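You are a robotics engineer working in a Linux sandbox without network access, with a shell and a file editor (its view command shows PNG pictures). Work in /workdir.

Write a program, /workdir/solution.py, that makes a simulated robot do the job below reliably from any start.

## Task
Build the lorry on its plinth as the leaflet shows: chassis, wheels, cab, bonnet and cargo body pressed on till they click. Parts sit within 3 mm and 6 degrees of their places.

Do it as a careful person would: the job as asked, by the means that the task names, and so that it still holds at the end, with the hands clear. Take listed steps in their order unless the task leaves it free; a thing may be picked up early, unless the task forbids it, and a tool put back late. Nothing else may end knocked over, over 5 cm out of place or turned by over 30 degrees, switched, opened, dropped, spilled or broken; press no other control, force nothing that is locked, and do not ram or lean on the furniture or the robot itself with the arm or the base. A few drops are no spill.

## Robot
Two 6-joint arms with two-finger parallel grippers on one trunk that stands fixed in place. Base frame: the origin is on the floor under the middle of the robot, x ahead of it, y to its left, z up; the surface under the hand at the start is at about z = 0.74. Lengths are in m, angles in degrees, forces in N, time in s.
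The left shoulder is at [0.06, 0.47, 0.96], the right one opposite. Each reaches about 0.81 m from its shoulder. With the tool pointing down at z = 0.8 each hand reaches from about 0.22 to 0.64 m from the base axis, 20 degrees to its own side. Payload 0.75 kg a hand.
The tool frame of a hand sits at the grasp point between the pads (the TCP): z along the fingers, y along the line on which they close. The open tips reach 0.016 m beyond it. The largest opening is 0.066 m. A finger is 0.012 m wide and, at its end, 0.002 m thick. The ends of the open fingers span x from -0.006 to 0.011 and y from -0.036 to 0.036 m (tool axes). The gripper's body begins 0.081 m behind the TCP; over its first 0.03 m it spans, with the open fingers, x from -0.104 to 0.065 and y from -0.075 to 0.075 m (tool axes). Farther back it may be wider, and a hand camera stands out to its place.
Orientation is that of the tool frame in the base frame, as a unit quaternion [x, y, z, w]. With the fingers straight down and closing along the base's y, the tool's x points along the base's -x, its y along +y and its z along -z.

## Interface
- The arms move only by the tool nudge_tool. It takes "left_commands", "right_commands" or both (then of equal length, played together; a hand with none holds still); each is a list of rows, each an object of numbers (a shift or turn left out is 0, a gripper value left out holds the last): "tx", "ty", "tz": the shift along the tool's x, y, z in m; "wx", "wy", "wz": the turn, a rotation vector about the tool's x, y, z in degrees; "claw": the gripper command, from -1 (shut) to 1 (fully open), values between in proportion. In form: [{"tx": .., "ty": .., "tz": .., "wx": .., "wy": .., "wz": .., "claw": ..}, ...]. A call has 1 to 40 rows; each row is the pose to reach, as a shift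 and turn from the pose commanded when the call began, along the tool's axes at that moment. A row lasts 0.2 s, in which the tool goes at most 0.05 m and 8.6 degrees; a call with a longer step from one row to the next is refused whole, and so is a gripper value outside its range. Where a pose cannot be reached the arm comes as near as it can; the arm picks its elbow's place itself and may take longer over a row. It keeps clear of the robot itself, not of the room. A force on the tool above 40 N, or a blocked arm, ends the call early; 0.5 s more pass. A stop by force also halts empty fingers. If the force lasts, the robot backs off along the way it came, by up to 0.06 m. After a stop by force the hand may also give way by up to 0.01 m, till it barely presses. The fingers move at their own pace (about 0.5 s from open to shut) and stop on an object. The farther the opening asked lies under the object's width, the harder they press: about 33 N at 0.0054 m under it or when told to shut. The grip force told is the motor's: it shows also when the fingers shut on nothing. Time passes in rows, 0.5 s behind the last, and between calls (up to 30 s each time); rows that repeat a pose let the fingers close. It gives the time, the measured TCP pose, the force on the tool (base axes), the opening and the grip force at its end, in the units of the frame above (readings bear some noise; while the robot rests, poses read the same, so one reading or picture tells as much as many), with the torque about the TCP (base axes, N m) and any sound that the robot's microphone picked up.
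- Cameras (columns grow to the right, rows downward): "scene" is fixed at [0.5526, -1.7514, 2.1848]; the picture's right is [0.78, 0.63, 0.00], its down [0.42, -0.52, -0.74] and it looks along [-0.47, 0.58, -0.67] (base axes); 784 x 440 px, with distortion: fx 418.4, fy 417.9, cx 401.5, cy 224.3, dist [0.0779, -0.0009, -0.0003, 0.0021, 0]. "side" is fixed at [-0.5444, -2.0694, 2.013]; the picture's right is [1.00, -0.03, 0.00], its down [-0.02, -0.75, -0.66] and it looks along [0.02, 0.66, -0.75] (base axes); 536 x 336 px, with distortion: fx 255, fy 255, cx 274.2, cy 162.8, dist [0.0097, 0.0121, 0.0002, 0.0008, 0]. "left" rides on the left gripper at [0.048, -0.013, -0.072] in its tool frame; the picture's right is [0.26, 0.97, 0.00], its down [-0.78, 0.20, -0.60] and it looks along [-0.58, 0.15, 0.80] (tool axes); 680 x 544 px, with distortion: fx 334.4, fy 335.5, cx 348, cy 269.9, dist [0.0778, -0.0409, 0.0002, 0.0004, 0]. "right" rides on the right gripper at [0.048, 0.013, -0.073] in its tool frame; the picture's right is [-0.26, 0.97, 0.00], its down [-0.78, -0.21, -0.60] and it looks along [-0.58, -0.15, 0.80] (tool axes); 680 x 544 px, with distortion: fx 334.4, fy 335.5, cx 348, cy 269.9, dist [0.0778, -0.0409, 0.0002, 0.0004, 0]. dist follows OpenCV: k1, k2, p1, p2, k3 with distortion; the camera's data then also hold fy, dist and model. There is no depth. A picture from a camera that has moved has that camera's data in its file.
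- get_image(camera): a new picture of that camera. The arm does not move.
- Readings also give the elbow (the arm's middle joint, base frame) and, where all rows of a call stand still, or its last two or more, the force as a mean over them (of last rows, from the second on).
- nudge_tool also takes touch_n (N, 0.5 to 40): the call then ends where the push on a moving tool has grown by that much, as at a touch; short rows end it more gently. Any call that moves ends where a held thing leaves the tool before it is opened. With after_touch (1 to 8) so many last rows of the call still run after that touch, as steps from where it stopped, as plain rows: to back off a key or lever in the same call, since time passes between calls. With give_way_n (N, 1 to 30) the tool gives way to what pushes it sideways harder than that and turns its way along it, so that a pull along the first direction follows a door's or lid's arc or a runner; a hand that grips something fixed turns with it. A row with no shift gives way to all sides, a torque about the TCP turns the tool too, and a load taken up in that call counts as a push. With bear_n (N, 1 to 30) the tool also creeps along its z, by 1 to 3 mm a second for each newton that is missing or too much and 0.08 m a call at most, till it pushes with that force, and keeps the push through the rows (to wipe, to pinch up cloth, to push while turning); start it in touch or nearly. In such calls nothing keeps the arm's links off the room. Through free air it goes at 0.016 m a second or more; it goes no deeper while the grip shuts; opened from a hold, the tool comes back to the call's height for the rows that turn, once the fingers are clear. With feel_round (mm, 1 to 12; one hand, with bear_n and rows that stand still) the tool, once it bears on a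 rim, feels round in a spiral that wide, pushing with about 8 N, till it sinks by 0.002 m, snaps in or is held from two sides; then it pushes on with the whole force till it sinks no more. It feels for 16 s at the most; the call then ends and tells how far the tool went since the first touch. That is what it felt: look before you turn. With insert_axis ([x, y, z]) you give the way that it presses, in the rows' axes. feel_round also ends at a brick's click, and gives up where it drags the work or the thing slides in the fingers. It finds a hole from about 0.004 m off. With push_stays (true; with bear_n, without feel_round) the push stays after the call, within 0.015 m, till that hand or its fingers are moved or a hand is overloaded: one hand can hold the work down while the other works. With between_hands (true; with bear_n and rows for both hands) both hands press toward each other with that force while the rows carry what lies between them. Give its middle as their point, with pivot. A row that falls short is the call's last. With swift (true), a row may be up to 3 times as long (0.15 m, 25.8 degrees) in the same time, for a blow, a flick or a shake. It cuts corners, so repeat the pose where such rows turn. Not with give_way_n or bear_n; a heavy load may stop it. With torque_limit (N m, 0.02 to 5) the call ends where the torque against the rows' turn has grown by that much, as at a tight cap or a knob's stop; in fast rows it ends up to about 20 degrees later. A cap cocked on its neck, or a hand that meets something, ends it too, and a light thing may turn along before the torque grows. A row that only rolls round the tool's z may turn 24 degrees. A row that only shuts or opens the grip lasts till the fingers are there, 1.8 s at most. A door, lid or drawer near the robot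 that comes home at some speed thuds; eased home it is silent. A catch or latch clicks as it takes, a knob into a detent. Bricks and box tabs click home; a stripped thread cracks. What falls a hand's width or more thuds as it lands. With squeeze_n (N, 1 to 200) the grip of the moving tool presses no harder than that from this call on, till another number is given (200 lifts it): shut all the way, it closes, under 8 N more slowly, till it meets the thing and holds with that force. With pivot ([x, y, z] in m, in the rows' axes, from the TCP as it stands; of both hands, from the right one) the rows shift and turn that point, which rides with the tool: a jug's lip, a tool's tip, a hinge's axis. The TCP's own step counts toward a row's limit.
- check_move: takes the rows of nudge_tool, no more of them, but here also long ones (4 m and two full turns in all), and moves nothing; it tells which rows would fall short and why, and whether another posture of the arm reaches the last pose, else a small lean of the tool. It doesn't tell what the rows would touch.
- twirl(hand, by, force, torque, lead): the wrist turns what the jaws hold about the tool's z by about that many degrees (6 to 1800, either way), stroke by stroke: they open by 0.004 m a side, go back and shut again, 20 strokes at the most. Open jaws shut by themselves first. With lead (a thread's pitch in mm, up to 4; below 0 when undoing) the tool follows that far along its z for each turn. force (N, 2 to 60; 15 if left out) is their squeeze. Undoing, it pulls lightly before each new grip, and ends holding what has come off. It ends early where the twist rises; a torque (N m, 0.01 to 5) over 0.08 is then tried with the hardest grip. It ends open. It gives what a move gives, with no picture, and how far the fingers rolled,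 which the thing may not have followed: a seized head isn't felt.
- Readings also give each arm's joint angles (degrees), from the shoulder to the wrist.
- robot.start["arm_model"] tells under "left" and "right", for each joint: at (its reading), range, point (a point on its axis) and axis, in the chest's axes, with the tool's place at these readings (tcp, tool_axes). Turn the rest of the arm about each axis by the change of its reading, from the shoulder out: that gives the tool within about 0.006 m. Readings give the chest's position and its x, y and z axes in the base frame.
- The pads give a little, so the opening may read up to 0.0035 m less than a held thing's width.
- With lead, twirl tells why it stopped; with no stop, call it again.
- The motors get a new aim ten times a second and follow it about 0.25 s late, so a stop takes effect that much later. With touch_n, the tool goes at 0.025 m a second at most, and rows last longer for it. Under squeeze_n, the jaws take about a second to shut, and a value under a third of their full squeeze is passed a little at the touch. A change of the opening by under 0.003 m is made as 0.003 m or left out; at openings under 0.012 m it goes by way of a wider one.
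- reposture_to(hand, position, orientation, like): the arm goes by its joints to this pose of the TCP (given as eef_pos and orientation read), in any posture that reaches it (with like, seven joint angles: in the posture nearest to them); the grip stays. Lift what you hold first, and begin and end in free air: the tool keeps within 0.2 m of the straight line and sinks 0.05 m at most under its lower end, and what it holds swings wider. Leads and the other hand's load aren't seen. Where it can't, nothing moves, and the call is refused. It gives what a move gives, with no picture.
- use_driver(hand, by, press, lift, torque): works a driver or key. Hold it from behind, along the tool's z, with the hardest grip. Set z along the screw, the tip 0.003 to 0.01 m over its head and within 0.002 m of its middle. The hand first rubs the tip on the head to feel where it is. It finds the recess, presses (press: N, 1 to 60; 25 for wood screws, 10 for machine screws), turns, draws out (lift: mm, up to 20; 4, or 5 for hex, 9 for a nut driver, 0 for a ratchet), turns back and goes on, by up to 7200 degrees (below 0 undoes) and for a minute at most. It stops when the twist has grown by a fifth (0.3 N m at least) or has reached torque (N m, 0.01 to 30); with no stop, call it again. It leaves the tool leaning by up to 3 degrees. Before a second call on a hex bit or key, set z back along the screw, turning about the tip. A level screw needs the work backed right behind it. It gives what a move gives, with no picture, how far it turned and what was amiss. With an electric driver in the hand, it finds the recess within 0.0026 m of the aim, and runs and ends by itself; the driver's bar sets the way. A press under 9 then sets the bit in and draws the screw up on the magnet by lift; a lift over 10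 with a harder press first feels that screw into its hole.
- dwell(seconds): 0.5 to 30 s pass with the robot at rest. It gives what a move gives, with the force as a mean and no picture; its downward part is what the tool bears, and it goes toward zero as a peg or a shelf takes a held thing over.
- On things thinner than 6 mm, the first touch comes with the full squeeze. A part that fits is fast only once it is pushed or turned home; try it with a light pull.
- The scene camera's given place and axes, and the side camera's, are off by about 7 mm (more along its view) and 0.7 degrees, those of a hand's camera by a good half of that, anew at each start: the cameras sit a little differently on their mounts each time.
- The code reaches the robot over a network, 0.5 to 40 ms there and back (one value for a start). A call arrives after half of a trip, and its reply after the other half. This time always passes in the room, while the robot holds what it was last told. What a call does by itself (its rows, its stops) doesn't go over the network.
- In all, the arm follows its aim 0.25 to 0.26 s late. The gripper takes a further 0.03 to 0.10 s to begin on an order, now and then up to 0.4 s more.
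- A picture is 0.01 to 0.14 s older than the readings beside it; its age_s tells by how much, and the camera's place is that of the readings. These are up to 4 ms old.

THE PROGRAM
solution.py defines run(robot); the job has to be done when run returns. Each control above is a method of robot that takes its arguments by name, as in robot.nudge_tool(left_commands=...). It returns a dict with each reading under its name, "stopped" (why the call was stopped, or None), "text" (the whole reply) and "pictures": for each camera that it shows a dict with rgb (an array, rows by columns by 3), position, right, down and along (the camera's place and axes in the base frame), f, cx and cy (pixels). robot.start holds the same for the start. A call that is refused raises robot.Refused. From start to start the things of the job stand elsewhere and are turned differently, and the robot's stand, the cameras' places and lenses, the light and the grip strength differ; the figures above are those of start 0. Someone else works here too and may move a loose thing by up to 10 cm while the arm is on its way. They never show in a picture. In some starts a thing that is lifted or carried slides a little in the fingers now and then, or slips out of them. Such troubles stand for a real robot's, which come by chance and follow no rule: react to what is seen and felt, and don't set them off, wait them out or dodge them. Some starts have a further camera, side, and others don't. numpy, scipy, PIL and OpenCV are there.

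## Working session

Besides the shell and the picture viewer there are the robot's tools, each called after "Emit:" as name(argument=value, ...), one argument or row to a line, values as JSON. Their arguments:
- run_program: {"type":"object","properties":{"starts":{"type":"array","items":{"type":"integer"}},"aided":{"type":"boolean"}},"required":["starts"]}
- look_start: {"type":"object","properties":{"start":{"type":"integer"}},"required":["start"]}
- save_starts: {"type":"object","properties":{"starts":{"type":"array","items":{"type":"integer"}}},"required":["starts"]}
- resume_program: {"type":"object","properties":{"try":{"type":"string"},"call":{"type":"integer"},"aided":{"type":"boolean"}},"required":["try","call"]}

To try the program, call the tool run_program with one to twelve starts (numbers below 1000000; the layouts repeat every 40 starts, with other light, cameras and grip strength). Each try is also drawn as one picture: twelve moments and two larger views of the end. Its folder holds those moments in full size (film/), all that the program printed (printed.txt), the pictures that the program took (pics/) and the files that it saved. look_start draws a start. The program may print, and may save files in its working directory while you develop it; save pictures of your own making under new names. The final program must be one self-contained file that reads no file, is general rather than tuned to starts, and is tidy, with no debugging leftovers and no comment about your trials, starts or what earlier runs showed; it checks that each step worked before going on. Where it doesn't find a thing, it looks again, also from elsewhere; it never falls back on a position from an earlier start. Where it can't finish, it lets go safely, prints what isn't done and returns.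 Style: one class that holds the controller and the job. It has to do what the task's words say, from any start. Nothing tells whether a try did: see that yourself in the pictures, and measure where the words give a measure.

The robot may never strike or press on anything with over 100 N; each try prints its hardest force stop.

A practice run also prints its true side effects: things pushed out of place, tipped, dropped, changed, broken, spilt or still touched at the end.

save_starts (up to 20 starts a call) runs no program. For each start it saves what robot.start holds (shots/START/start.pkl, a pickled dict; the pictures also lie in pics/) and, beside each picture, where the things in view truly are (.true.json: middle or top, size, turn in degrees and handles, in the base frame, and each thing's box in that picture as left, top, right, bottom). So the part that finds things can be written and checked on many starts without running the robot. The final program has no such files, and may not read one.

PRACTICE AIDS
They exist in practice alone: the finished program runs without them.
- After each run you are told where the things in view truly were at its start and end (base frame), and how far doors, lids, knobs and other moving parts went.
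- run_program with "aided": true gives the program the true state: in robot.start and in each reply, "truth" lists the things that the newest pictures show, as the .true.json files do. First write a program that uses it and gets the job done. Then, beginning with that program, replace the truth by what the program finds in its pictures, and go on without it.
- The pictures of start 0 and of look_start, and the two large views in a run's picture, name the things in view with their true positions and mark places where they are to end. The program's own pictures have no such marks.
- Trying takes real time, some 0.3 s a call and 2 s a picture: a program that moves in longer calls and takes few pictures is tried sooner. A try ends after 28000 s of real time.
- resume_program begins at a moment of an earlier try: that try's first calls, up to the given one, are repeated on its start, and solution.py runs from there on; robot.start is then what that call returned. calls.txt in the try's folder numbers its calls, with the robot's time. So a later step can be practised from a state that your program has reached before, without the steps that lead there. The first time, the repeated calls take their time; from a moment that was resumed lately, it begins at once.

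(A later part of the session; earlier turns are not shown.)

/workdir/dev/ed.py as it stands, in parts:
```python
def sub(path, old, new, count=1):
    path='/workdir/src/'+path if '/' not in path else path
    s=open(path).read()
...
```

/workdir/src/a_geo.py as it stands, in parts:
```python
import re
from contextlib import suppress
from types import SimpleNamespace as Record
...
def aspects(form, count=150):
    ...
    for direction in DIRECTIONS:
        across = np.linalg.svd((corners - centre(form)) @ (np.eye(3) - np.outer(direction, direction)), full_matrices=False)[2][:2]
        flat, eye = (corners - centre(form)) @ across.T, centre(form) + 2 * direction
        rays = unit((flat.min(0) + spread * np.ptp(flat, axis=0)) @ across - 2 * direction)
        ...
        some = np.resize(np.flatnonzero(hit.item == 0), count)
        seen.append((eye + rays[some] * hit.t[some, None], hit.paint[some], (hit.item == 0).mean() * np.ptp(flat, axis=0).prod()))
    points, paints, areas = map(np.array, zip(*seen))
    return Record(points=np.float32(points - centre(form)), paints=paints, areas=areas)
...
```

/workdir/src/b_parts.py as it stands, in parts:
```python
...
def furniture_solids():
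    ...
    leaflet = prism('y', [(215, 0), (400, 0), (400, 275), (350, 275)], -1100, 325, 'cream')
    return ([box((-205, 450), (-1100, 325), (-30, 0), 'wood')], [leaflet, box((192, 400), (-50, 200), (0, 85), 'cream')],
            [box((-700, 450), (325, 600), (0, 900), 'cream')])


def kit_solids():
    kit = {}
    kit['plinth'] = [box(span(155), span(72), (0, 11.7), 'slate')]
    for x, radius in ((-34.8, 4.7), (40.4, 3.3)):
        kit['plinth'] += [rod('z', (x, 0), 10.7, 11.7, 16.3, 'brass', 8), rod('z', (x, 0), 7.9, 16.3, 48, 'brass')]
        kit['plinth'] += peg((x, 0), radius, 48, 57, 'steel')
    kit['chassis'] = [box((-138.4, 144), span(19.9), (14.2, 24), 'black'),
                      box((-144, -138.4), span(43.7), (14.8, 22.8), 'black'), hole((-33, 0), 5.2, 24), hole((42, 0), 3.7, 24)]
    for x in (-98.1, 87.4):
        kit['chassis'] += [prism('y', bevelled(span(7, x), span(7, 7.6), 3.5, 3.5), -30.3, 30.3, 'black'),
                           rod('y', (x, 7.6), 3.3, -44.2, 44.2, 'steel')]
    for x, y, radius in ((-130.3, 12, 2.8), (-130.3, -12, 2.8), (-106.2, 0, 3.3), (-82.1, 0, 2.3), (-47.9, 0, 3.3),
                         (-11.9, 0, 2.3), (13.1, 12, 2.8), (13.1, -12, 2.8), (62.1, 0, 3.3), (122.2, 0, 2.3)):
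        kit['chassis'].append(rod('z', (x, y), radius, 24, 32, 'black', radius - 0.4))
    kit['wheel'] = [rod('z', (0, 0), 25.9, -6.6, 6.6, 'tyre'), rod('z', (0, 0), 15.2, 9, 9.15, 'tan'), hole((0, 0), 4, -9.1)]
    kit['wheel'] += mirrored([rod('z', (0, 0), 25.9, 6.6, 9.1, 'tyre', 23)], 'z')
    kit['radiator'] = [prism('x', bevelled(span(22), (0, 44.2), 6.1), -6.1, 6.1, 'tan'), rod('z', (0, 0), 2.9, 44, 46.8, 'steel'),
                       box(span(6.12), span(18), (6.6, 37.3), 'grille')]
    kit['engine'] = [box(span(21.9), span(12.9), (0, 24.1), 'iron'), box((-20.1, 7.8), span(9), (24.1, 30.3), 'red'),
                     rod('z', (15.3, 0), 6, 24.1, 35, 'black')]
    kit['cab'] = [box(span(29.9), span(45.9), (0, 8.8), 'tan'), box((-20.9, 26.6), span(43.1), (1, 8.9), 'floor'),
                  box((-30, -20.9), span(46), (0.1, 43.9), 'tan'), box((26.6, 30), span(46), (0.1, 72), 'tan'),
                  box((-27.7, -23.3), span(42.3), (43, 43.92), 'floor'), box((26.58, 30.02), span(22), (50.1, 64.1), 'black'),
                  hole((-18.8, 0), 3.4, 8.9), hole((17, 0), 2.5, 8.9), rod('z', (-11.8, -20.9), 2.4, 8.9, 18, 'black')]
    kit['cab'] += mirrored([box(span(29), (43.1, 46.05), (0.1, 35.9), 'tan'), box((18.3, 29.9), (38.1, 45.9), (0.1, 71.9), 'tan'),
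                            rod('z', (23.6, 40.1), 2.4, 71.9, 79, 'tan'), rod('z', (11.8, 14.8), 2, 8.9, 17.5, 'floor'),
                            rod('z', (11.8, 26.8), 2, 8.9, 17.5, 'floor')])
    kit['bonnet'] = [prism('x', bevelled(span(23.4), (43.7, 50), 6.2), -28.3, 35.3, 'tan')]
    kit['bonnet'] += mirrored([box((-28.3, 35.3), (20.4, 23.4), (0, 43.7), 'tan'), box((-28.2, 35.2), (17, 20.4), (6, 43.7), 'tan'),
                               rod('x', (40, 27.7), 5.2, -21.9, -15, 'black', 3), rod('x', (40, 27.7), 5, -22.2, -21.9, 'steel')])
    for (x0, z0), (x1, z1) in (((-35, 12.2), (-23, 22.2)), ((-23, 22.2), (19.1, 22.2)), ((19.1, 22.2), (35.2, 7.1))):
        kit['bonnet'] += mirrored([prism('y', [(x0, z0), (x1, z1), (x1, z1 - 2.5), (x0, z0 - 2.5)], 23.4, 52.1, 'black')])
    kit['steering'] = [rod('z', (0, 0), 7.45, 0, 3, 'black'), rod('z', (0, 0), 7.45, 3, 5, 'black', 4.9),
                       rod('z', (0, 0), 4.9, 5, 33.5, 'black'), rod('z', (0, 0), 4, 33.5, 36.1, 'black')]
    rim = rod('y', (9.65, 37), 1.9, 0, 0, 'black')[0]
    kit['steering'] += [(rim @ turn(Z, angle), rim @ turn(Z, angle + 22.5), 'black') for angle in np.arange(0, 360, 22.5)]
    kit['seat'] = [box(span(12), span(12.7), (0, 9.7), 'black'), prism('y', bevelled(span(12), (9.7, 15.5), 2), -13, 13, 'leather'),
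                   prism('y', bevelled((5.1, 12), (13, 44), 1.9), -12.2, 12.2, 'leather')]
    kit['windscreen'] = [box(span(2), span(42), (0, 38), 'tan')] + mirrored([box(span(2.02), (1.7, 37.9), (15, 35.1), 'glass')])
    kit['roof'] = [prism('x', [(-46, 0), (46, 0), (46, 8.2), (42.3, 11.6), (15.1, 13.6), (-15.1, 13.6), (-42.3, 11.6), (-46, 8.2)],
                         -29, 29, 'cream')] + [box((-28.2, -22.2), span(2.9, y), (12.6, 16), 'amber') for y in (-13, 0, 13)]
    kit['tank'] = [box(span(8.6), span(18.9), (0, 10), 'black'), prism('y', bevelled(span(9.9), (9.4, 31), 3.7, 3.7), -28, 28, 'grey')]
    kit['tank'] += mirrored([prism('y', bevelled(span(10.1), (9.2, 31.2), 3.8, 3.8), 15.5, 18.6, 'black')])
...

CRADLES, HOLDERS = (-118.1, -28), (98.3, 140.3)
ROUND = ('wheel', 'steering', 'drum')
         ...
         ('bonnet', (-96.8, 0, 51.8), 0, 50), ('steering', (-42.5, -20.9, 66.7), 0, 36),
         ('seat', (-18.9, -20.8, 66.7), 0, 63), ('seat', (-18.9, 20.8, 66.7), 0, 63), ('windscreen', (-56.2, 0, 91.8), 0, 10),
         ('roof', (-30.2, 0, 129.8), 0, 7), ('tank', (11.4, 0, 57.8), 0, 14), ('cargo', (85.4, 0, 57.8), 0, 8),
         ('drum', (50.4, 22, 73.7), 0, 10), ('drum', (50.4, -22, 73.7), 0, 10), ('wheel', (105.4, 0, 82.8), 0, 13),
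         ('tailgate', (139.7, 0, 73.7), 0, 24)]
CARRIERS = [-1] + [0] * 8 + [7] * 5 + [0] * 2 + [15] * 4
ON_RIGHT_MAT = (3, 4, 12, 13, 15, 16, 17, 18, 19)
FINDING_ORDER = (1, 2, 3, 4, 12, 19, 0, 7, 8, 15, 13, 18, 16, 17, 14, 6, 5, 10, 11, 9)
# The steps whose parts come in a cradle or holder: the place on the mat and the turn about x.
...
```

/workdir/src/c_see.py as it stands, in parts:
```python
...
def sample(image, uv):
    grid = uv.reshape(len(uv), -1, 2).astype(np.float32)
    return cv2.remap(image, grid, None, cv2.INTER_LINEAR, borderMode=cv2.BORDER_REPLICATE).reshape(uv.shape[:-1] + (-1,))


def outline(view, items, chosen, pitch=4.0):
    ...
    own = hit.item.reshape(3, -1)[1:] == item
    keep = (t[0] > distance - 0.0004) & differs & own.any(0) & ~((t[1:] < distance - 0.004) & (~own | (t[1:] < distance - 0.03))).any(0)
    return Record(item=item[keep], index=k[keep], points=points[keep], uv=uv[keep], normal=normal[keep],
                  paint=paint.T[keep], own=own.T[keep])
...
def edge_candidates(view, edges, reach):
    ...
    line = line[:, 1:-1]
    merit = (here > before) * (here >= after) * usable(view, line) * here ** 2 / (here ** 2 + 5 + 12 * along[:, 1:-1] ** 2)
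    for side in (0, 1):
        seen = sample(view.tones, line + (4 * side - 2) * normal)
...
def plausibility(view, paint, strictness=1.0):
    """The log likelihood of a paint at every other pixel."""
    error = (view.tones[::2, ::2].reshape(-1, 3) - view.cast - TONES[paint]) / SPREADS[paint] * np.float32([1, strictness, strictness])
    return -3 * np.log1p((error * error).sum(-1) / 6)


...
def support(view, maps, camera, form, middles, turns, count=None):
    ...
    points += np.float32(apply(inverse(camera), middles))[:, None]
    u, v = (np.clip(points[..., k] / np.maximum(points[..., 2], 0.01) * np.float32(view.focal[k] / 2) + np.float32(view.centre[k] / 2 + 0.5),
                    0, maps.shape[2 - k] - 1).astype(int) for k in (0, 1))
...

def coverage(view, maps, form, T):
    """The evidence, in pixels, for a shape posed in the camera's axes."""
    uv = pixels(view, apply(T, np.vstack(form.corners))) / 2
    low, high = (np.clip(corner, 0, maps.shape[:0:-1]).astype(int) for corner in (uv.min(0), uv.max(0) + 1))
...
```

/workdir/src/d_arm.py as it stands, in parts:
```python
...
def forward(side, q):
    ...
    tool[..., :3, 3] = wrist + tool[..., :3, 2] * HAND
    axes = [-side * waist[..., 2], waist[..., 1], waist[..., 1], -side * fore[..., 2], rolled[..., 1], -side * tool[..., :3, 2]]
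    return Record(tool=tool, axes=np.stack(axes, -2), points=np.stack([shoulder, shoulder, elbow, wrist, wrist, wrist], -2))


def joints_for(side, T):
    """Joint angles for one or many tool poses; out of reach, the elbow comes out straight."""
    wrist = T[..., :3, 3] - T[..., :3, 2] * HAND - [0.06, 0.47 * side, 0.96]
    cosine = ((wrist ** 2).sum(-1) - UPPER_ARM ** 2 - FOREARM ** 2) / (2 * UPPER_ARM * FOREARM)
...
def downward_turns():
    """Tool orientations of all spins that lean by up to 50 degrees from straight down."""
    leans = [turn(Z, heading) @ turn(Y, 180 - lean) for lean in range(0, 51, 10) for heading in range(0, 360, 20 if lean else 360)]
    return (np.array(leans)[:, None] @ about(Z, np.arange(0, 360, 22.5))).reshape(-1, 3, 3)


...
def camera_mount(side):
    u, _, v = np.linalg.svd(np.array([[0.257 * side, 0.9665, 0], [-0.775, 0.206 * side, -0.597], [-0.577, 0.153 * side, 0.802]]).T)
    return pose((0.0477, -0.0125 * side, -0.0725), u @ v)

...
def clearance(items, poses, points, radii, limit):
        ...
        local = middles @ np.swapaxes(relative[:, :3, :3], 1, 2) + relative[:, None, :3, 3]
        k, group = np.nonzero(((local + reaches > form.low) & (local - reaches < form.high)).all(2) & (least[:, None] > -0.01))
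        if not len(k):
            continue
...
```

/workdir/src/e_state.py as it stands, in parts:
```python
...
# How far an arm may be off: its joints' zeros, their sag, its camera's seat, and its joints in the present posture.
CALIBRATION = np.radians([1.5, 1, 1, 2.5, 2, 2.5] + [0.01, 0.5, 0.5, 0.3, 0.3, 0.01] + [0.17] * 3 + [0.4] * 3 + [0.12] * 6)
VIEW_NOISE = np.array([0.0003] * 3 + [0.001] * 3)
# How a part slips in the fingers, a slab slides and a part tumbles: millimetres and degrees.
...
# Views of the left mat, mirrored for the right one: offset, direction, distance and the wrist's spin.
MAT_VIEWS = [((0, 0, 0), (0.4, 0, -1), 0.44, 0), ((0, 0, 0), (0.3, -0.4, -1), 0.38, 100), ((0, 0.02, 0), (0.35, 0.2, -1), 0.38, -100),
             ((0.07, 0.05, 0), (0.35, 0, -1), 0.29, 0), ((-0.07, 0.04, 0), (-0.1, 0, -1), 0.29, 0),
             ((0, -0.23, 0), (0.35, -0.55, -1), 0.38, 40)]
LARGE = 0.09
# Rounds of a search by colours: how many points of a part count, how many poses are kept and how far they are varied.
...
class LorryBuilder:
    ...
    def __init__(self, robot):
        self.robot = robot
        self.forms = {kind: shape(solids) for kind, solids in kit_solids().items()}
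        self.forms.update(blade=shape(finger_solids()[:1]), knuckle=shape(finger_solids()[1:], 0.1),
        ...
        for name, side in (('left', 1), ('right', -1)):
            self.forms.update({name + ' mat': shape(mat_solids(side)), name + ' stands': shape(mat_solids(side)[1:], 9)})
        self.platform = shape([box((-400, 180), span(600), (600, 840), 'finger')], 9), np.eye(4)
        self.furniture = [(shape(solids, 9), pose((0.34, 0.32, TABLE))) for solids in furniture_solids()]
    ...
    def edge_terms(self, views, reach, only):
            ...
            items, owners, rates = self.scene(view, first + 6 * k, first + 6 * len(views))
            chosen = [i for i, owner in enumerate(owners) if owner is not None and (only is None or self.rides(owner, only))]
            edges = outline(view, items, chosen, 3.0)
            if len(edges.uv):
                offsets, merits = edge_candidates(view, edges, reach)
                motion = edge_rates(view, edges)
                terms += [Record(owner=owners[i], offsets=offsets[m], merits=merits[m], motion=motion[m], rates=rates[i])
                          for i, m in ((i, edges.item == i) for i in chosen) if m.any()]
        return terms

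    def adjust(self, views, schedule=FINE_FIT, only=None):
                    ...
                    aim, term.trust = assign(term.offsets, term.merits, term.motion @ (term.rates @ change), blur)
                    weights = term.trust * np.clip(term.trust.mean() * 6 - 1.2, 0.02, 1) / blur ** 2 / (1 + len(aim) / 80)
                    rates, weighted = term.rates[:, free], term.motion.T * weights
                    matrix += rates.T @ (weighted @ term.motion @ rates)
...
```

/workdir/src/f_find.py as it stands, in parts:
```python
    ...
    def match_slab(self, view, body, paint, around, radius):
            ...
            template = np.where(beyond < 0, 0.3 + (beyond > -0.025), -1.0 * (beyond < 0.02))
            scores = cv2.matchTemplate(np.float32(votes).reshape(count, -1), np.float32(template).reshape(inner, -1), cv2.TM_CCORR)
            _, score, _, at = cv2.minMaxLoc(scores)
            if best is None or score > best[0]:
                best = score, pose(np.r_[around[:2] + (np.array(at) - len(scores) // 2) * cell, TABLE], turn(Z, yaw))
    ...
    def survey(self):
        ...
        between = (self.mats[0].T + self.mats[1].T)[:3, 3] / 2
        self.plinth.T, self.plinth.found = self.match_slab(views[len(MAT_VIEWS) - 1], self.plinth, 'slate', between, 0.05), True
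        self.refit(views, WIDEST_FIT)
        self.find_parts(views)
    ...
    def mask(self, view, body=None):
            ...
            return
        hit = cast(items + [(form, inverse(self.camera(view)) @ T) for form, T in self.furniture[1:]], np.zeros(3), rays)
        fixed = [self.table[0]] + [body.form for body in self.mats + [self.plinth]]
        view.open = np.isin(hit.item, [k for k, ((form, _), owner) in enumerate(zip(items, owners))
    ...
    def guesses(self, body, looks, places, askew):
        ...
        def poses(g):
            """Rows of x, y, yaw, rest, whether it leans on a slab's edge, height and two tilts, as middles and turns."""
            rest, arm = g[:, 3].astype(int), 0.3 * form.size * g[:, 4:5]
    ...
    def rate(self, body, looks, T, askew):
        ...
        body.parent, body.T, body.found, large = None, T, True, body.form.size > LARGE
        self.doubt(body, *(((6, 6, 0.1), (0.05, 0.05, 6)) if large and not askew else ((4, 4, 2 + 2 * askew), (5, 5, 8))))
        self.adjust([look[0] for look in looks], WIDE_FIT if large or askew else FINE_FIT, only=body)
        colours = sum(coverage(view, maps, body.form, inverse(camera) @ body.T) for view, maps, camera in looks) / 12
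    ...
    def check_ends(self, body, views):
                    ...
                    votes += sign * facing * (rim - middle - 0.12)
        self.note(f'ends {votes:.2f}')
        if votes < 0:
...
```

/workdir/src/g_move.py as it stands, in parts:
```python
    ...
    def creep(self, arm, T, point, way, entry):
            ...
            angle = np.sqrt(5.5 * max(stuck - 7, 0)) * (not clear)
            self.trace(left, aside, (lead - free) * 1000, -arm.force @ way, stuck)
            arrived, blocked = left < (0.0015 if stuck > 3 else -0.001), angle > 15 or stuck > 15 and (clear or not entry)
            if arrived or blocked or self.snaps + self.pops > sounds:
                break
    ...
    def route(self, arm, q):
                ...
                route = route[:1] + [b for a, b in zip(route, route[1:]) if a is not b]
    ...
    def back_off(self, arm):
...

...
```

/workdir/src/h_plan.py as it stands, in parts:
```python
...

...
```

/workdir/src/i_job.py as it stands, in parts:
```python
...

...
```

```bash
cd /workdir && cp -r src dev/bak/src_028d && cat > /tmp/e4.py <<'EOF'
from ed import *
A, B, C, D, E, F, G, H, J = 'a_geo.py b_parts.py c_see.py d_arm.py e_state.py f_find.py g_move.py h_plan.py i_job.py'.split()
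sub(A, 'import re\n', '''"""Builds the kit lorry on its plinth with two arms.

The hand cameras' pictures are matched with models of the kit. One filter keeps the poses of all parts together with
the errors of both arms, so that a part is placed relative to what carries it. Each step is checked by sight, by the
grip's width and by the sound of its click, and is tried again from a new look if it did not work.
"""
import re
''')
sub(A, '''        across = np.linalg.svd((corners - centre(form)) @ (np.eye(3) - np.outer(direction, direction)), full_matrices=False)[2][:2]
''', '''        shadow = (corners - centre(form)) @ (np.eye(3) - np.outer(direction, direction))
        across = np.linalg.svd(shadow, full_matrices=False)[2][:2]
''')
sub(A, '''        seen.append((eye + rays[some] * hit.t[some, None], hit.paint[some], (hit.item == 0).mean() * np.ptp(flat, axis=0).prod()))
''', '''        area = (hit.item == 0).mean() * np.ptp(flat, axis=0).prod()
        seen.append((eye + rays[some] * hit.t[some, None], hit.paint[some], area))
''')
sub(B, '''    return ([box((-205, 450), (-1100, 325), (-30, 0), 'wood')], [leaflet, box((192, 400), (-50, 200), (0, 85), 'cream')],
''', '''    return ([box((-205, 450), (-1100, 325), (-30, 0), 'wood')],
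            [leaflet, box((192, 400), (-50, 200), (0, 85), 'cream')],
''')
between(B, 'def kit_solids():', 'CRADLES, HOLDERS =', '''def kit_solids():
    """The plinth and each kind of part."""
    kit = {'plinth': [box(span(155), span(72), (0, 11.7), 'slate')]}
    for x, radius in ((-34.8, 4.7), (40.4, 3.3)):
        kit['plinth'] += [rod('z', (x, 0), 10.7, 11.7, 16.3, 'brass', 8), rod('z', (x, 0), 7.9, 16.3, 48, 'brass')]
        kit['plinth'] += peg((x, 0), radius, 48, 57, 'steel')
    kit['chassis'] = [
        box((-138.4, 144), span(19.9), (14.2, 24), 'black'), box((-144, -138.4), span(43.7), (14.8, 22.8), 'black'),
        hole((-33, 0), 5.2, 24), hole((42, 0), 3.7, 24)]
    for x in (-98.1, 87.4):
        kit['chassis'] += [prism('y', bevelled(span(7, x), span(7, 7.6), 3.5, 3.5), -30.3, 30.3, 'black'),
                           rod('y', (x, 7.6), 3.3, -44.2, 44.2, 'steel')]
    for x, y, radius in ((-130.3, 12, 2.8), (-130.3, -12, 2.8), (-106.2, 0, 3.3), (-82.1, 0, 2.3), (-47.9, 0, 3.3),
                         (-11.9, 0, 2.3), (13.1, 12, 2.8), (13.1, -12, 2.8), (62.1, 0, 3.3), (122.2, 0, 2.3)):
        kit['chassis'].append(rod('z', (x, y), radius, 24, 32, 'black', radius - 0.4))
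    kit['wheel'] = [
        rod('z', (0, 0), 25.9, -6.6, 6.6, 'tyre'), rod('z', (0, 0), 15.2, 9, 9.15, 'tan'), hole((0, 0), 4, -9.1),
        *mirrored([rod('z', (0, 0), 25.9, 6.6, 9.1, 'tyre', 23)], 'z')]
    kit['radiator'] = [
        prism('x', bevelled(span(22), (0, 44.2), 6.1), -6.1, 6.1, 'tan'), rod('z', (0, 0), 2.9, 44, 46.8, 'steel'),
        box(span(6.12), span(18), (6.6, 37.3), 'grille')]
    kit['engine'] = [
        box(span(21.9), span(12.9), (0, 24.1), 'iron'), box((-20.1, 7.8), span(9), (24.1, 30.3), 'red'),
        rod('z', (15.3, 0), 6, 24.1, 35, 'black')]
    kit['cab'] = [
        box(span(29.9), span(45.9), (0, 8.8), 'tan'), box((-20.9, 26.6), span(43.1), (1, 8.9), 'floor'),
        box((-30, -20.9), span(46), (0.1, 43.9), 'tan'), box((26.6, 30), span(46), (0.1, 72), 'tan'),
        box((-27.7, -23.3), span(42.3), (43, 43.92), 'floor'), box((26.58, 30.02), span(22), (50.1, 64.1), 'black'),
        hole((-18.8, 0), 3.4, 8.9), hole((17, 0), 2.5, 8.9), rod('z', (-11.8, -20.9), 2.4, 8.9, 18, 'black')]
    kit['cab'] += mirrored([
        box(span(29), (43.1, 46.05), (0.1, 35.9), 'tan'), box((18.3, 29.9), (38.1, 45.9), (0.1, 71.9), 'tan'),
        rod('z', (23.6, 40.1), 2.4, 71.9, 79, 'tan'), rod('z', (11.8, 14.8), 2, 8.9, 17.5, 'floor'),
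        rod('z', (11.8, 26.8), 2, 8.9, 17.5, 'floor')])
    kit['bonnet'] = [prism('x', bevelled(span(23.4), (43.7, 50), 6.2), -28.3, 35.3, 'tan')] + mirrored([
        box((-28.3, 35.3), (20.4, 23.4), (0, 43.7), 'tan'), box((-28.2, 35.2), (17, 20.4), (6, 43.7), 'tan'),
        rod('x', (40, 27.7), 5.2, -21.9, -15, 'black', 3), rod('x', (40, 27.7), 5, -22.2, -21.9, 'steel')])
    for (x0, z0), (x1, z1) in (((-35, 12.2), (-23, 22.2)), ((-23, 22.2), (19.1, 22.2)), ((19.1, 22.2), (35.2, 7.1))):
        wing = [(x0, z0), (x1, z1), (x1, z1 - 2.5), (x0, z0 - 2.5)]
        kit['bonnet'] += mirrored([prism('y', wing, 23.4, 52.1, 'black')])
    rim = rod('y', (9.65, 37), 1.9, 0, 0, 'black')[0]
    kit['steering'] = [
        rod('z', (0, 0), 7.45, 0, 3, 'black'), rod('z', (0, 0), 7.45, 3, 5, 'black', 4.9),
        rod('z', (0, 0), 4.9, 5, 33.5, 'black'), rod('z', (0, 0), 4, 33.5, 36.1, 'black'),
        *[(rim @ turn(Z, angle), rim @ turn(Z, angle + 22.5), 'black') for angle in np.arange(0, 360, 22.5)]]
    kit['seat'] = [
        box(span(12), span(12.7), (0, 9.7), 'black'),
        prism('y', bevelled(span(12), (9.7, 15.5), 2), -13, 13, 'leather'),
        prism('y', bevelled((5.1, 12), (13, 44), 1.9), -12.2, 12.2, 'leather')]
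    kit['windscreen'] = [
        box(span(2), span(42), (0, 38), 'tan'), *mirrored([box(span(2.02), (1.7, 37.9), (15, 35.1), 'glass')])]
    arch = [(-46, 0), (46, 0), (46, 8.2), (42.3, 11.6), (15.1, 13.6), (-15.1, 13.6), (-42.3, 11.6), (-46, 8.2)]
    kit['roof'] = [
        prism('x', arch, -29, 29, 'cream'), *[box((-28.2, -22.2), span(2.9, y), (12.6, 16), 'amber') for y in (-13, 0, 13)]]
    kit['tank'] = [
        box(span(8.6), span(18.9), (0, 10), 'black'),
        prism('y', bevelled(span(9.9), (9.4, 31), 3.7, 3.7), -28, 28, 'grey'),
        *mirrored([prism('y', bevelled(span(10.1), (9.2, 31.2), 3.8, 3.8), 15.5, 18.6, 'black')])]
    kit['cargo'] = [
        box(span(60), span(49.9), (12.3, 15.9), 'olive'), box((-60.01, -56.1), span(50.01), (12.3, 48), 'olive'),
        box(span(48), span(20), (0, 12.3), 'olive'), *peg((20, 0), 3.4, 15.9, 29.2, 'steel')]
    kit['cargo'] += mirrored([
        box(span(59.9), (46.4, 50), (12.3, 40.1), 'olive'), box((49, 51.9), (42.2, 46.4), (15.9, 40), 'olive'),
        box((56.7, 59.8), (42.2, 46.4), (15.9, 40), 'olive'), *peg((-35, 22), 3.6, 15.9, 26.1, 'olive')])
    kit['drum'] = [
        rod('z', (0, 0), 13.9, 0.05, 42.15, 'blue'), *[rod('z', (0, 0), 14.5, z, z + 0.8, 'blue') for z in (0, 41.4)]]
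    kit['tailgate'] = [
        box(span(2), span(46), (0, 26), 'olive'), *mirrored([box(span(2.02), (27.9, 38.2), (17.4, 23.4), 'red')])]
    return kit


''')
sub(B, '''    kit['roof'] = [
        prism('x', arch, -29, 29, 'cream'), *[box((-28.2, -22.2), span(2.9, y), (12.6, 16), 'amber') for y in (-13, 0, 13)]]
''', '''    kit['roof'] = [prism('x', arch, -29, 29, 'cream')]
    kit['roof'] += [box((-28.2, -22.2), span(2.9, y), (12.6, 16), 'amber') for y in (-13, 0, 13)]
''')
between(B, "         ('seat', (-18.9, -20.8, 66.7), 0, 63), ('seat'", "CARRIERS =", '''         ('seat', (-18.9, -20.8, 66.7), 0, 63), ('seat', (-18.9, 20.8, 66.7), 0, 63),
         ('windscreen', (-56.2, 0, 91.8), 0, 10), ('roof', (-30.2, 0, 129.8), 0, 7),
         ('tank', (11.4, 0, 57.8), 0, 14), ('cargo', (85.4, 0, 57.8), 0, 8),
         ('drum', (50.4, 22, 73.7), 0, 10), ('drum', (50.4, -22, 73.7), 0, 10), ('wheel', (105.4, 0, 82.8), 0, 13),
         ('tailgate', (139.7, 0, 73.7), 0, 24)]
# For each step, the step whose part carries it; -1 is the plinth.
''')
sub(C, '''    return cv2.remap(image, grid, None, cv2.INTER_LINEAR, borderMode=cv2.BORDER_REPLICATE).reshape(uv.shape[:-1] + (-1,))
''', '''    values = cv2.remap(image, grid, None, cv2.INTER_LINEAR, borderMode=cv2.BORDER_REPLICATE)
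    return values.reshape(uv.shape[:-1] + (-1,))
''')
sub(C, '''    keep = (t[0] > distance - 0.0004) & differs & own.any(0) & ~((t[1:] < distance - 0.004) & (~own | (t[1:] < distance - 0.03))).any(0)
''', '''    covered = (t[1:] < distance - 0.004) & (~own | (t[1:] < distance - 0.03))
    keep = (t[0] > distance - 0.0004) & differs & own.any(0) & ~covered.any(0)
''')
sub(C, '''    merit = (here > before) * (here >= after) * usable(view, line) * here ** 2 / (here ** 2 + 5 + 12 * along[:, 1:-1] ** 2)
''', '''    peaks = (here > before) & (here >= after) & usable(view, line)
    merit = peaks * here ** 2 / (here ** 2 + 5 + 12 * along[:, 1:-1] ** 2)
''')
sub(C, '''    error = (view.tones[::2, ::2].reshape(-1, 3) - view.cast - TONES[paint]) / SPREADS[paint] * np.float32([1, strictness, strictness])
''', '''    error = (view.tones[::2, ::2].reshape(-1, 3) - view.cast - TONES[paint]) / SPREADS[paint]
    error *= np.float32([1, strictness, strictness])
''')
between(C, "    u, v = (np.clip(points[..., k] / np.maximum(points[..., 2], 0.01)", "\n\ndef coverage", '''    depth, scale, middle = np.maximum(points[..., 2], 0.01), np.float32(view.focal / 2), np.float32(view.centre / 2 + 0.5)
    u, v = (np.clip(points[..., k] / depth * scale[k] + middle[k], 0, maps.shape[2 - k] - 1).astype(int) for k in (0, 1))
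    areas = form.aspects.areas[aspect] * view.focal.prod() / (eyes ** 2).sum(1)
    return maps[form.aspects.paints[aspect, :count], v, u].mean(1) * areas
''')
sub(C, '''    depth, scale, middle = np.maximum(points[..., 2], 0.01), np.float32(view.focal / 2), np.float32(view.centre / 2 + 0.5)
    u, v = (np.clip(points[..., k] / depth * scale[k] + middle[k], 0, maps.shape[2 - k] - 1).astype(int) for k in (0, 1))
''', '''    depth, (focal, middle) = np.maximum(points[..., 2], 0.01), np.float32([view.focal, view.centre + 1]) / 2
    u, v = (np.clip(points[..., k] / depth * focal[k] + middle[k], 0, maps.shape[2 - k] - 1).astype(int)
            for k in (0, 1))
''')
between(D, "    axes = [-side * waist[..., 2]", "\n\ndef joints_for", '''    axes = [-side * waist[..., 2], waist[..., 1], waist[..., 1],
            -side * fore[..., 2], rolled[..., 1], -side * tool[..., :3, 2]]
    points = [shoulder, shoulder, elbow, wrist, wrist, wrist]
    return Record(tool=tool, axes=np.stack(axes, -2), points=np.stack(points, -2))
''')
sub(D, '''    leans = [turn(Z, heading) @ turn(Y, 180 - lean) for lean in range(0, 51, 10) for heading in range(0, 360, 20 if lean else 360)]
''', '''    leans = [turn(Z, heading) @ turn(Y, 180 - lean)
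             for lean in range(0, 51, 10) for heading in range(0, 360, 20 if lean else 360)]
''')
sub(D, '''    u, _, v = np.linalg.svd(np.array([[0.257 * side, 0.9665, 0], [-0.775, 0.206 * side, -0.597], [-0.577, 0.153 * side, 0.802]]).T)
''', '''    """A hand camera's pose in its tool's axes."""
    axes = np.array([[0.257 * side, 0.9665, 0], [-0.775, 0.206 * side, -0.597], [-0.577, 0.153 * side, 0.802]])
    u, _, v = np.linalg.svd(axes.T)
''')
sub(D, '''        k, group = np.nonzero(((local + reaches > form.low) & (local - reaches < form.high)).all(2) & (least[:, None] > -0.01))
''', '''        near = ((local + reaches > form.low) & (local - reaches < form.high)).all(2)
        k, group = np.nonzero(near & (least[:, None] > -0.01))
''')
sub(E, '''[0.01, 0.5, 0.5, 0.3, 0.3, 0.01] + [0.17]''', '''[0.01, 0.5, 0.5, 0.3, 0.3, 0.01]
                         + [0.17]''')
between(E, "MAT_VIEWS = [", "LARGE =", '''MAT_VIEWS = [((0, 0, 0), (0.4, 0, -1), 0.44, 0), ((0, 0, 0), (0.3, -0.4, -1), 0.38, 100),
             ((0, 0.02, 0), (0.35, 0.2, -1), 0.38, -100), ((0.07, 0.05, 0), (0.35, 0, -1), 0.29, 0),
             ((-0.07, 0.04, 0), (-0.1, 0, -1), 0.29, 0), ((0, -0.23, 0), (0.35, -0.55, -1), 0.38, 40)]
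''')
sub(E, '''            self.forms.update({name + ' mat': shape(mat_solids(side)), name + ' stands': shape(mat_solids(side)[1:], 9)})
''', '''            self.forms[name + ' mat'] = shape(mat_solids(side))
            self.forms[name + ' stands'] = shape(mat_solids(side)[1:], 9)
''')
sub(E, '''            chosen = [i for i, owner in enumerate(owners) if owner is not None and (only is None or self.rides(owner, only))]
''', '''            chosen = [i for i, owner in enumerate(owners)
                      if owner is not None and (only is None or self.rides(owner, only))]
''')
sub(E, '''                terms += [Record(owner=owners[i], offsets=offsets[m], merits=merits[m], motion=motion[m], rates=rates[i])
                          for i, m in ((i, edges.item == i) for i in chosen) if m.any()]
''', '''                terms += [
                    Record(owner=owners[i], offsets=offsets[own], merits=merits[own], motion=motion[own], rates=rates[i])
                    for i in chosen if (own := edges.item == i).any()]
'''.replace('[own]', '[m]').replace('(own :=', '(m :='))
sub(E, '''                    weights = term.trust * np.clip(term.trust.mean() * 6 - 1.2, 0.02, 1) / blur ** 2 / (1 + len(aim) / 80)
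''', '''                    faith = np.clip(term.trust.mean() * 6 - 1.2, 0.02, 1)
                    weights = term.trust * faith / blur ** 2 / (1 + len(aim) / 80)
''')
sub(F, '''            scores = cv2.matchTemplate(np.float32(votes).reshape(count, -1), np.float32(template).reshape(inner, -1), cv2.TM_CCORR)
''', '''            scores = cv2.matchTemplate(np.float32(votes).reshape(count, -1), np.float32(template).reshape(inner, -1),
                                       cv2.TM_CCORR)
''')
sub(F, '''        self.plinth.T, self.plinth.found = self.match_slab(views[len(MAT_VIEWS) - 1], self.plinth, 'slate', between, 0.05), True
''', '''        self.plinth.T = self.match_slab(views[len(MAT_VIEWS) - 1], self.plinth, 'slate', between, 0.05)
        self.plinth.found = True
''')
sub(F, '''        hit = cast(items + [(form, inverse(self.camera(view)) @ T) for form, T in self.furniture[1:]], np.zeros(3), rays)
''', '''        furniture = [(form, inverse(self.camera(view)) @ T) for form, T in self.furniture[1:]]
        hit = cast(items + furniture, np.zeros(3), rays)
''')
sub(F, '"""Rows of x, y, yaw, rest, whether it leans on a slab\'s edge, height and two tilts, as middles and turns."""', '"""Middles and turns for rows of x, y, yaw, rest, leaning on a slab\'s edge, height and two tilts."""')
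sub(F, '''        self.doubt(body, *(((6, 6, 0.1), (0.05, 0.05, 6)) if large and not askew else ((4, 4, 2 + 2 * askew), (5, 5, 8))))
''', '''        if large and not askew:
            self.doubt(body, (6, 6, 0.1), (0.05, 0.05, 6))
        else:
            self.doubt(body, (4, 4, 2 + 2 * askew), (5, 5, 8))
''')
sub(F, "self.note(f'ends {votes:.2f}')", "self.note(f'ends {votes:.2f}')  # dev")
sub(G, "-arm.force @ way, stuck)", "-arm.force @ way, stuck)  # dev")
sub(G, '''            arrived, blocked = left < (0.0015 if stuck > 3 else -0.001), angle > 15 or stuck > 15 and (clear or not entry)
''', '''            arrived = left < (0.0015 if stuck > 3 else -0.001)
            blocked = angle > 15 or stuck > 15 and (clear or not entry)
''')
sub(G, '''                path = np.vstack([np.linspace(a, b, int(np.abs(b - a).max() / 1.5) + 2) for a, b in zip(route, route[1:])])
''', '''                path = np.vstack([np.linspace(a, b, int(np.abs(b - a).max() / 1.5) + 2)
                                  for a, b in zip(route, route[1:])])
''')
sub(G, '''.min() + 5e-4 * len(way) for way in ways]
''', '''.min() + 5e-4 * len(way)
                for way in ways]
''')
sub(H, '''            for opening, back in ((width + 0.002, 0), (width + 0.009, 0), (width + 0.009, 0.012), (width + 0.009, 0.025)):
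                points, radii = self.hand_balls(min(opening, FULL_OPENING))
''', '''            for play, back in ((0.002, 0), (0.009, 0), (0.009, 0.012), (0.009, 0.025)):
                points, radii = self.hand_balls(min(width + play, FULL_OPENING))
''')
sub(H, '''        q = joints_for(arm.side, np.stack([tools, pose(lift) @ tools, tools @ pose(-Z * HOVER)])) - np.degrees(arm.calibration[:6])
''', '''        way = np.stack([tools, pose(lift) @ tools, tools @ pose(-Z * HOVER)])
        q = joints_for(arm.side, way) - np.degrees(arm.calibration[:6])
''')
sub(H, '"""The cost from a stop to the goal; one more stop is dear, less so upright and for an arm that gets there."""', '"""The cost from a stop to the goal; one more stop is dear, less so upright and for an arm in reach."""')
sub(H, '''        totals = np.min([(costs + start.costs).min(1) for costs, start in zip(at, starts)], 0) + onward(at, stops[:, 2, 2:3])
''', '''        totals = np.min([(costs + start.costs).min(1) for costs, start in zip(at, starts)], 0)
        totals += onward(at, stops[:, 2, 2:3])
''')
between(J, "        costs = np.array([np.maximum(*[self.awkwardness(arm, T @ tools, Z * LIFT) for T in (np.eye(4), goal", "        self.note(f'push back", '''        ends, before = (tools, goal @ inverse(plinth.T) @ tools), pose(normal * 0.006) @ tools
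        costs = np.array([np.maximum(*[self.awkwardness(arm, end, Z * LIFT) for end in ends])
                          - 300 * self.room(arm, self.joints(arm, before), PUSHING_WIDTH, self.obstacles())
                          for arm in self.arms])
        if np.isinf(costs).all():
            self.fail('no way to push the plinth')
        a, k = np.unravel_index(costs.argmin(), costs.shape)
        arm, hold = self.arms[a], inverse(plinth.T) @ tools[k]
''')
between(J, "        gaps = np.array([self.room(arm, q, opening_for(width, play * share)", "\n    def make_way", '''        openings = [opening_for(width, play * share) for share in shares]
        gaps = np.array([self.room(arm, q, opening, self.obstacles([body] if share < 0.6 else []) + others).min()
                         for share, opening in zip(shares, openings)])
        return openings[np.argmax(gaps > np.minimum(0.001 + 0.001 * shares, gaps.max() - 0.0002))]
''')
sub(J, '''        gaps = [self.room(arm, self.joints(arm, stops @ inverse(body.T) @ pose(-Z * back)), opening_for(arm.grip, 0.002),
                          self.obstacles([body])) for back in (0, 0.02, HOVER)]
''', '''        tools, opening = stops @ inverse(body.T), opening_for(arm.grip, 0.002)
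        gaps = [self.room(arm, self.joints(arm, tools @ pose(-Z * back)), opening, self.obstacles([body]))
                for back in (0, 0.02, HOVER)]
''')
sub(J, '''        return self.place(index) @ pose(np.r_[np.multiply(shift, level > pegs + 0.0041), level]) @ twin @ inverse(arm.held.T)
''', '''        offset = np.r_[np.multiply(shift, level > pegs + 0.0041), level]
        return self.place(index) @ pose(offset) @ twin @ inverse(arm.held.T)
''')
sub(J, '''                self.follow(arm, self.line(arm, pose(up * (top + 0.006 - self.height(index))) @ self.tool(arm)), 0.2, learn=False)
''', '''                back = pose(up * (top + 0.006 - self.height(index)))
                self.follow(arm, self.line(arm, back @ self.tool(arm)), 0.2, learn=False)
''')
sub(J, '"""Presses clicked parts on again while one is known to have sprung off, from the fingers\' place then outward."""', '"""Presses clicked parts on again while one was heard to spring off, those nearest the fingers then first."""')
sub(J, '''        central = index in CLICKS and not body.clicked and np.linalg.norm(apply(inverse(body.T), PINCH_POINT)[:2]) < 0.012
        if central and (body.kind != 'wheel' or self.best_poke([self.other(arm)], self.bracing(index), Z)):
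''', '''        central = np.linalg.norm(apply(inverse(body.T), PINCH_POINT)[:2]) < 0.012
        if central and index in CLICKS and not body.clicked and (
                body.kind != 'wheel' or self.best_poke([self.other(arm)], self.bracing(index), Z)):
''')
between(J, "        stations = [pose((x, home[1, 3] + aside", "        ways = [(len(parts)", '''        stations = [pose((x, home[1, 3] + aside, TABLE), turn(Z, yaw))
                    for aside in np.arange(-3, 9) * 0.005 for yaw in (-4, 0, 4)
                    if np.hypot(max(x - home[0, 3], 0), abs(aside) - SIDEWAYS * max(home[0, 3] - x, 0)) < 0.028]
        stations.sort(key=lambda T: max(stretch(T), limit - 0.015) + abs(T[1, 3] - home[1, 3]) / 10 + abs(T[1, 0]) / 20)
''')
between(J, "                if np.isfinite(point).all() and gaps[:count + 1]", "        for _, point, way, shift in sorted(options", '''                clear = gaps[:count + 1].min() > gaps[0] - 0.002 and goal[0] > self.table[1][0, 3] - 0.17
                if clear and np.isfinite(point).all():
                    ratings = self.both_ratings(body, shift @ T, Z * LIFT, PICK_PLAY)
                    remoteness = 10 + 20 * np.hypot(goal[0] - 0.35, abs(goal[1]) - 0.3)
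                    options.append((min(remoteness, *[rating.costs.min() for rating in ratings]), point, way, shift))
''')
sub(J, '''        starts, ends = self.both_ratings(body, self.where(body), lift, PICK_PLAY), self.both_ratings(body, goal, out, DROP_PLAY)
''', '''        starts = self.both_ratings(body, self.where(body), lift, PICK_PLAY)
        ends = self.both_ratings(body, goal, out, DROP_PLAY)
''')
sub(J, '''            self.setback(setback)
''', '''            self.setback(setback)  # dev
            print('Setback:', setback)
''')
import re
p = '/workdir/src/i_job.py'; s = open(p).read()
s = re.sub(r'^( *(?:self\.note\(|self\.tag = |if self\.skips|if not all_home\(\):).*)$', r'\1  # dev', s, flags=re.M)
s = s.replace('''if self.skips(index):  # dev
                continue
''', '''if self.skips(index):  # dev
                continue  # dev
''')
open(p, 'w').write(s)
EOF
dev/py /tmp/e4.py && cat > dev/final.py <<'EOF'
"""writes the final file: src without the dev lines, plus run()"""
import sys; sys.path.insert(0,'/workdir/dev')
from build import source
s=''.join(l for l in source().splitlines(True) if not l.rstrip().endswith('# dev'))+'\n\ndef run(robot):\n    LorryBuilder(robot).build()\n'
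open(sys.argv[1] if len(sys.argv)>1 else '/workdir/solution.py','w').write(s); compile(s,'x','exec')
EOF
python3 dev/final.py /tmp/final.py; awk 'length > 120 {print FNR": "$0}' /tmp/final.py; grep -n -E "self\.(note|tag|setback|trace|skips)" /tmp/final.py; wc /tmp/final.py
cat > /tmp/cmp.py <<'EOF'
import glob, numpy as np
def load(d):
    g={}; exec(''.join(open(f).read() for f in sorted(glob.glob(d+'/*.py'))),g); return g
a,b=load('/workdir/dev/bak/src_028d'),load('/workdir/src')
ka,kb=a['kit_solids'](),b['kit_solids']()
print(list(ka)==list(kb), all(len(ka[k])==len(kb[k]) and all(np.allclose(x[0],y[0]) and np.allclose(x[1],y[1]) and x[2]==y[2] for x,y in zip(ka[k],kb[k])) for k in ka))
for k in a:
    if k.isupper() and k in b and repr(a[k])!=repr(b[k]): print('differs',k)
EOF
python3 /tmp/cmp.py
```

```text
  2436  17207 138560 /tmp/final.py
True True
```

```bash
cd /workdir && cp -r src dev/bak/src_029 && sh dev/mk.sh dev/t_job.py && timeout 500 dev/py dry.py 5 2>&1 | tail -4; head -c 1200 runs/028_start53/calls.txt; ls runs/028_start53 | grep -v '^ov'; df -h /workdir | tail -1
```

```text
  840 18 wheel: plan left 1.3 regrasp False hands 0 [-0.4 -0.  14.5] [-178.5   -0.    23.5]
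  878 19 tailgate: plan right 5.4 regrasp False hands 1 [-0.  -4.4 30.7] [-105.7  105.7   35.9]
The lorry is built.
START 5 cpu 131 sim 962 calls 575
1 5.3 s reposture_to
2 7.5 s reposture_to
3 9.4 s nudge_tool
4 10.4 s dwell
5 10.4 s get_image
6 17.9 s nudge_tool
7 18.9 s dwell
8 18.9 s get_image
9 27.7 s nudge_tool
10 31.2 s nudge_tool
11 32.2 s dwell
12 32.2 s get_image
13 38.4 s nudge_tool
14 39.4 s dwell
15 39.4 s get_image
16 41.2 s nudge_tool
17 42.2 s dwell
18 42.2 s get_image
19 45.0 s nudge_tool
20 46.0 s dwell
21 46.0 s get_image
22 49.3 s nudge_tool
23 52.2 s nudge_tool
24 53.2 s dwell
25 53.2 s get_image
26 60.9 s nudge_tool
27 61.9 s dwell
28 61.9 s get_image
29 70.7 s nudge_tool
30 74.4 s nudge_tool
31 75.4 s dwell
32 75.4 s get_image
33 81.8 s nudge_tool
34 82.8 s dwell
35 82.8 s get_image
36 84.6 s nudge_tool
37 85.6 s dwell
38 85.6 s get_image
39 88.4 s nudge_tool
40 89.4 s dwell
41 89.4 s get_image
42 93.7 s nudge_tool
43 124.6 s nudge_tool
44 128.4 s nudge_tool
45 129.4 s dwell
46 129.4 s get_image
47 131.3 s nudge_tool
48 132.3 s dwell
49 132.3 s get_image
50 133.9 s nudge_tool
51 134.9 s dwell
52 134.9 s get_image
53 136.3 s nudge_tool
54 137.4 s nudge_tool
55 138.9 s nudge_tool
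56 144.4 s nudge_tool
57 145.4 s dwell
58 145.4 s get_image
59 147.7 s nudge_tool
60 152.4 s nudge_tool
61 153.4 s dwell
62 153.4 calls.pkl
calls.txt
film
film.png
log.txt
pics
printed.txt
servo.pkl
solution.py
views.pkl
/dev/vda        252G  8.7G   73G  11% /
```

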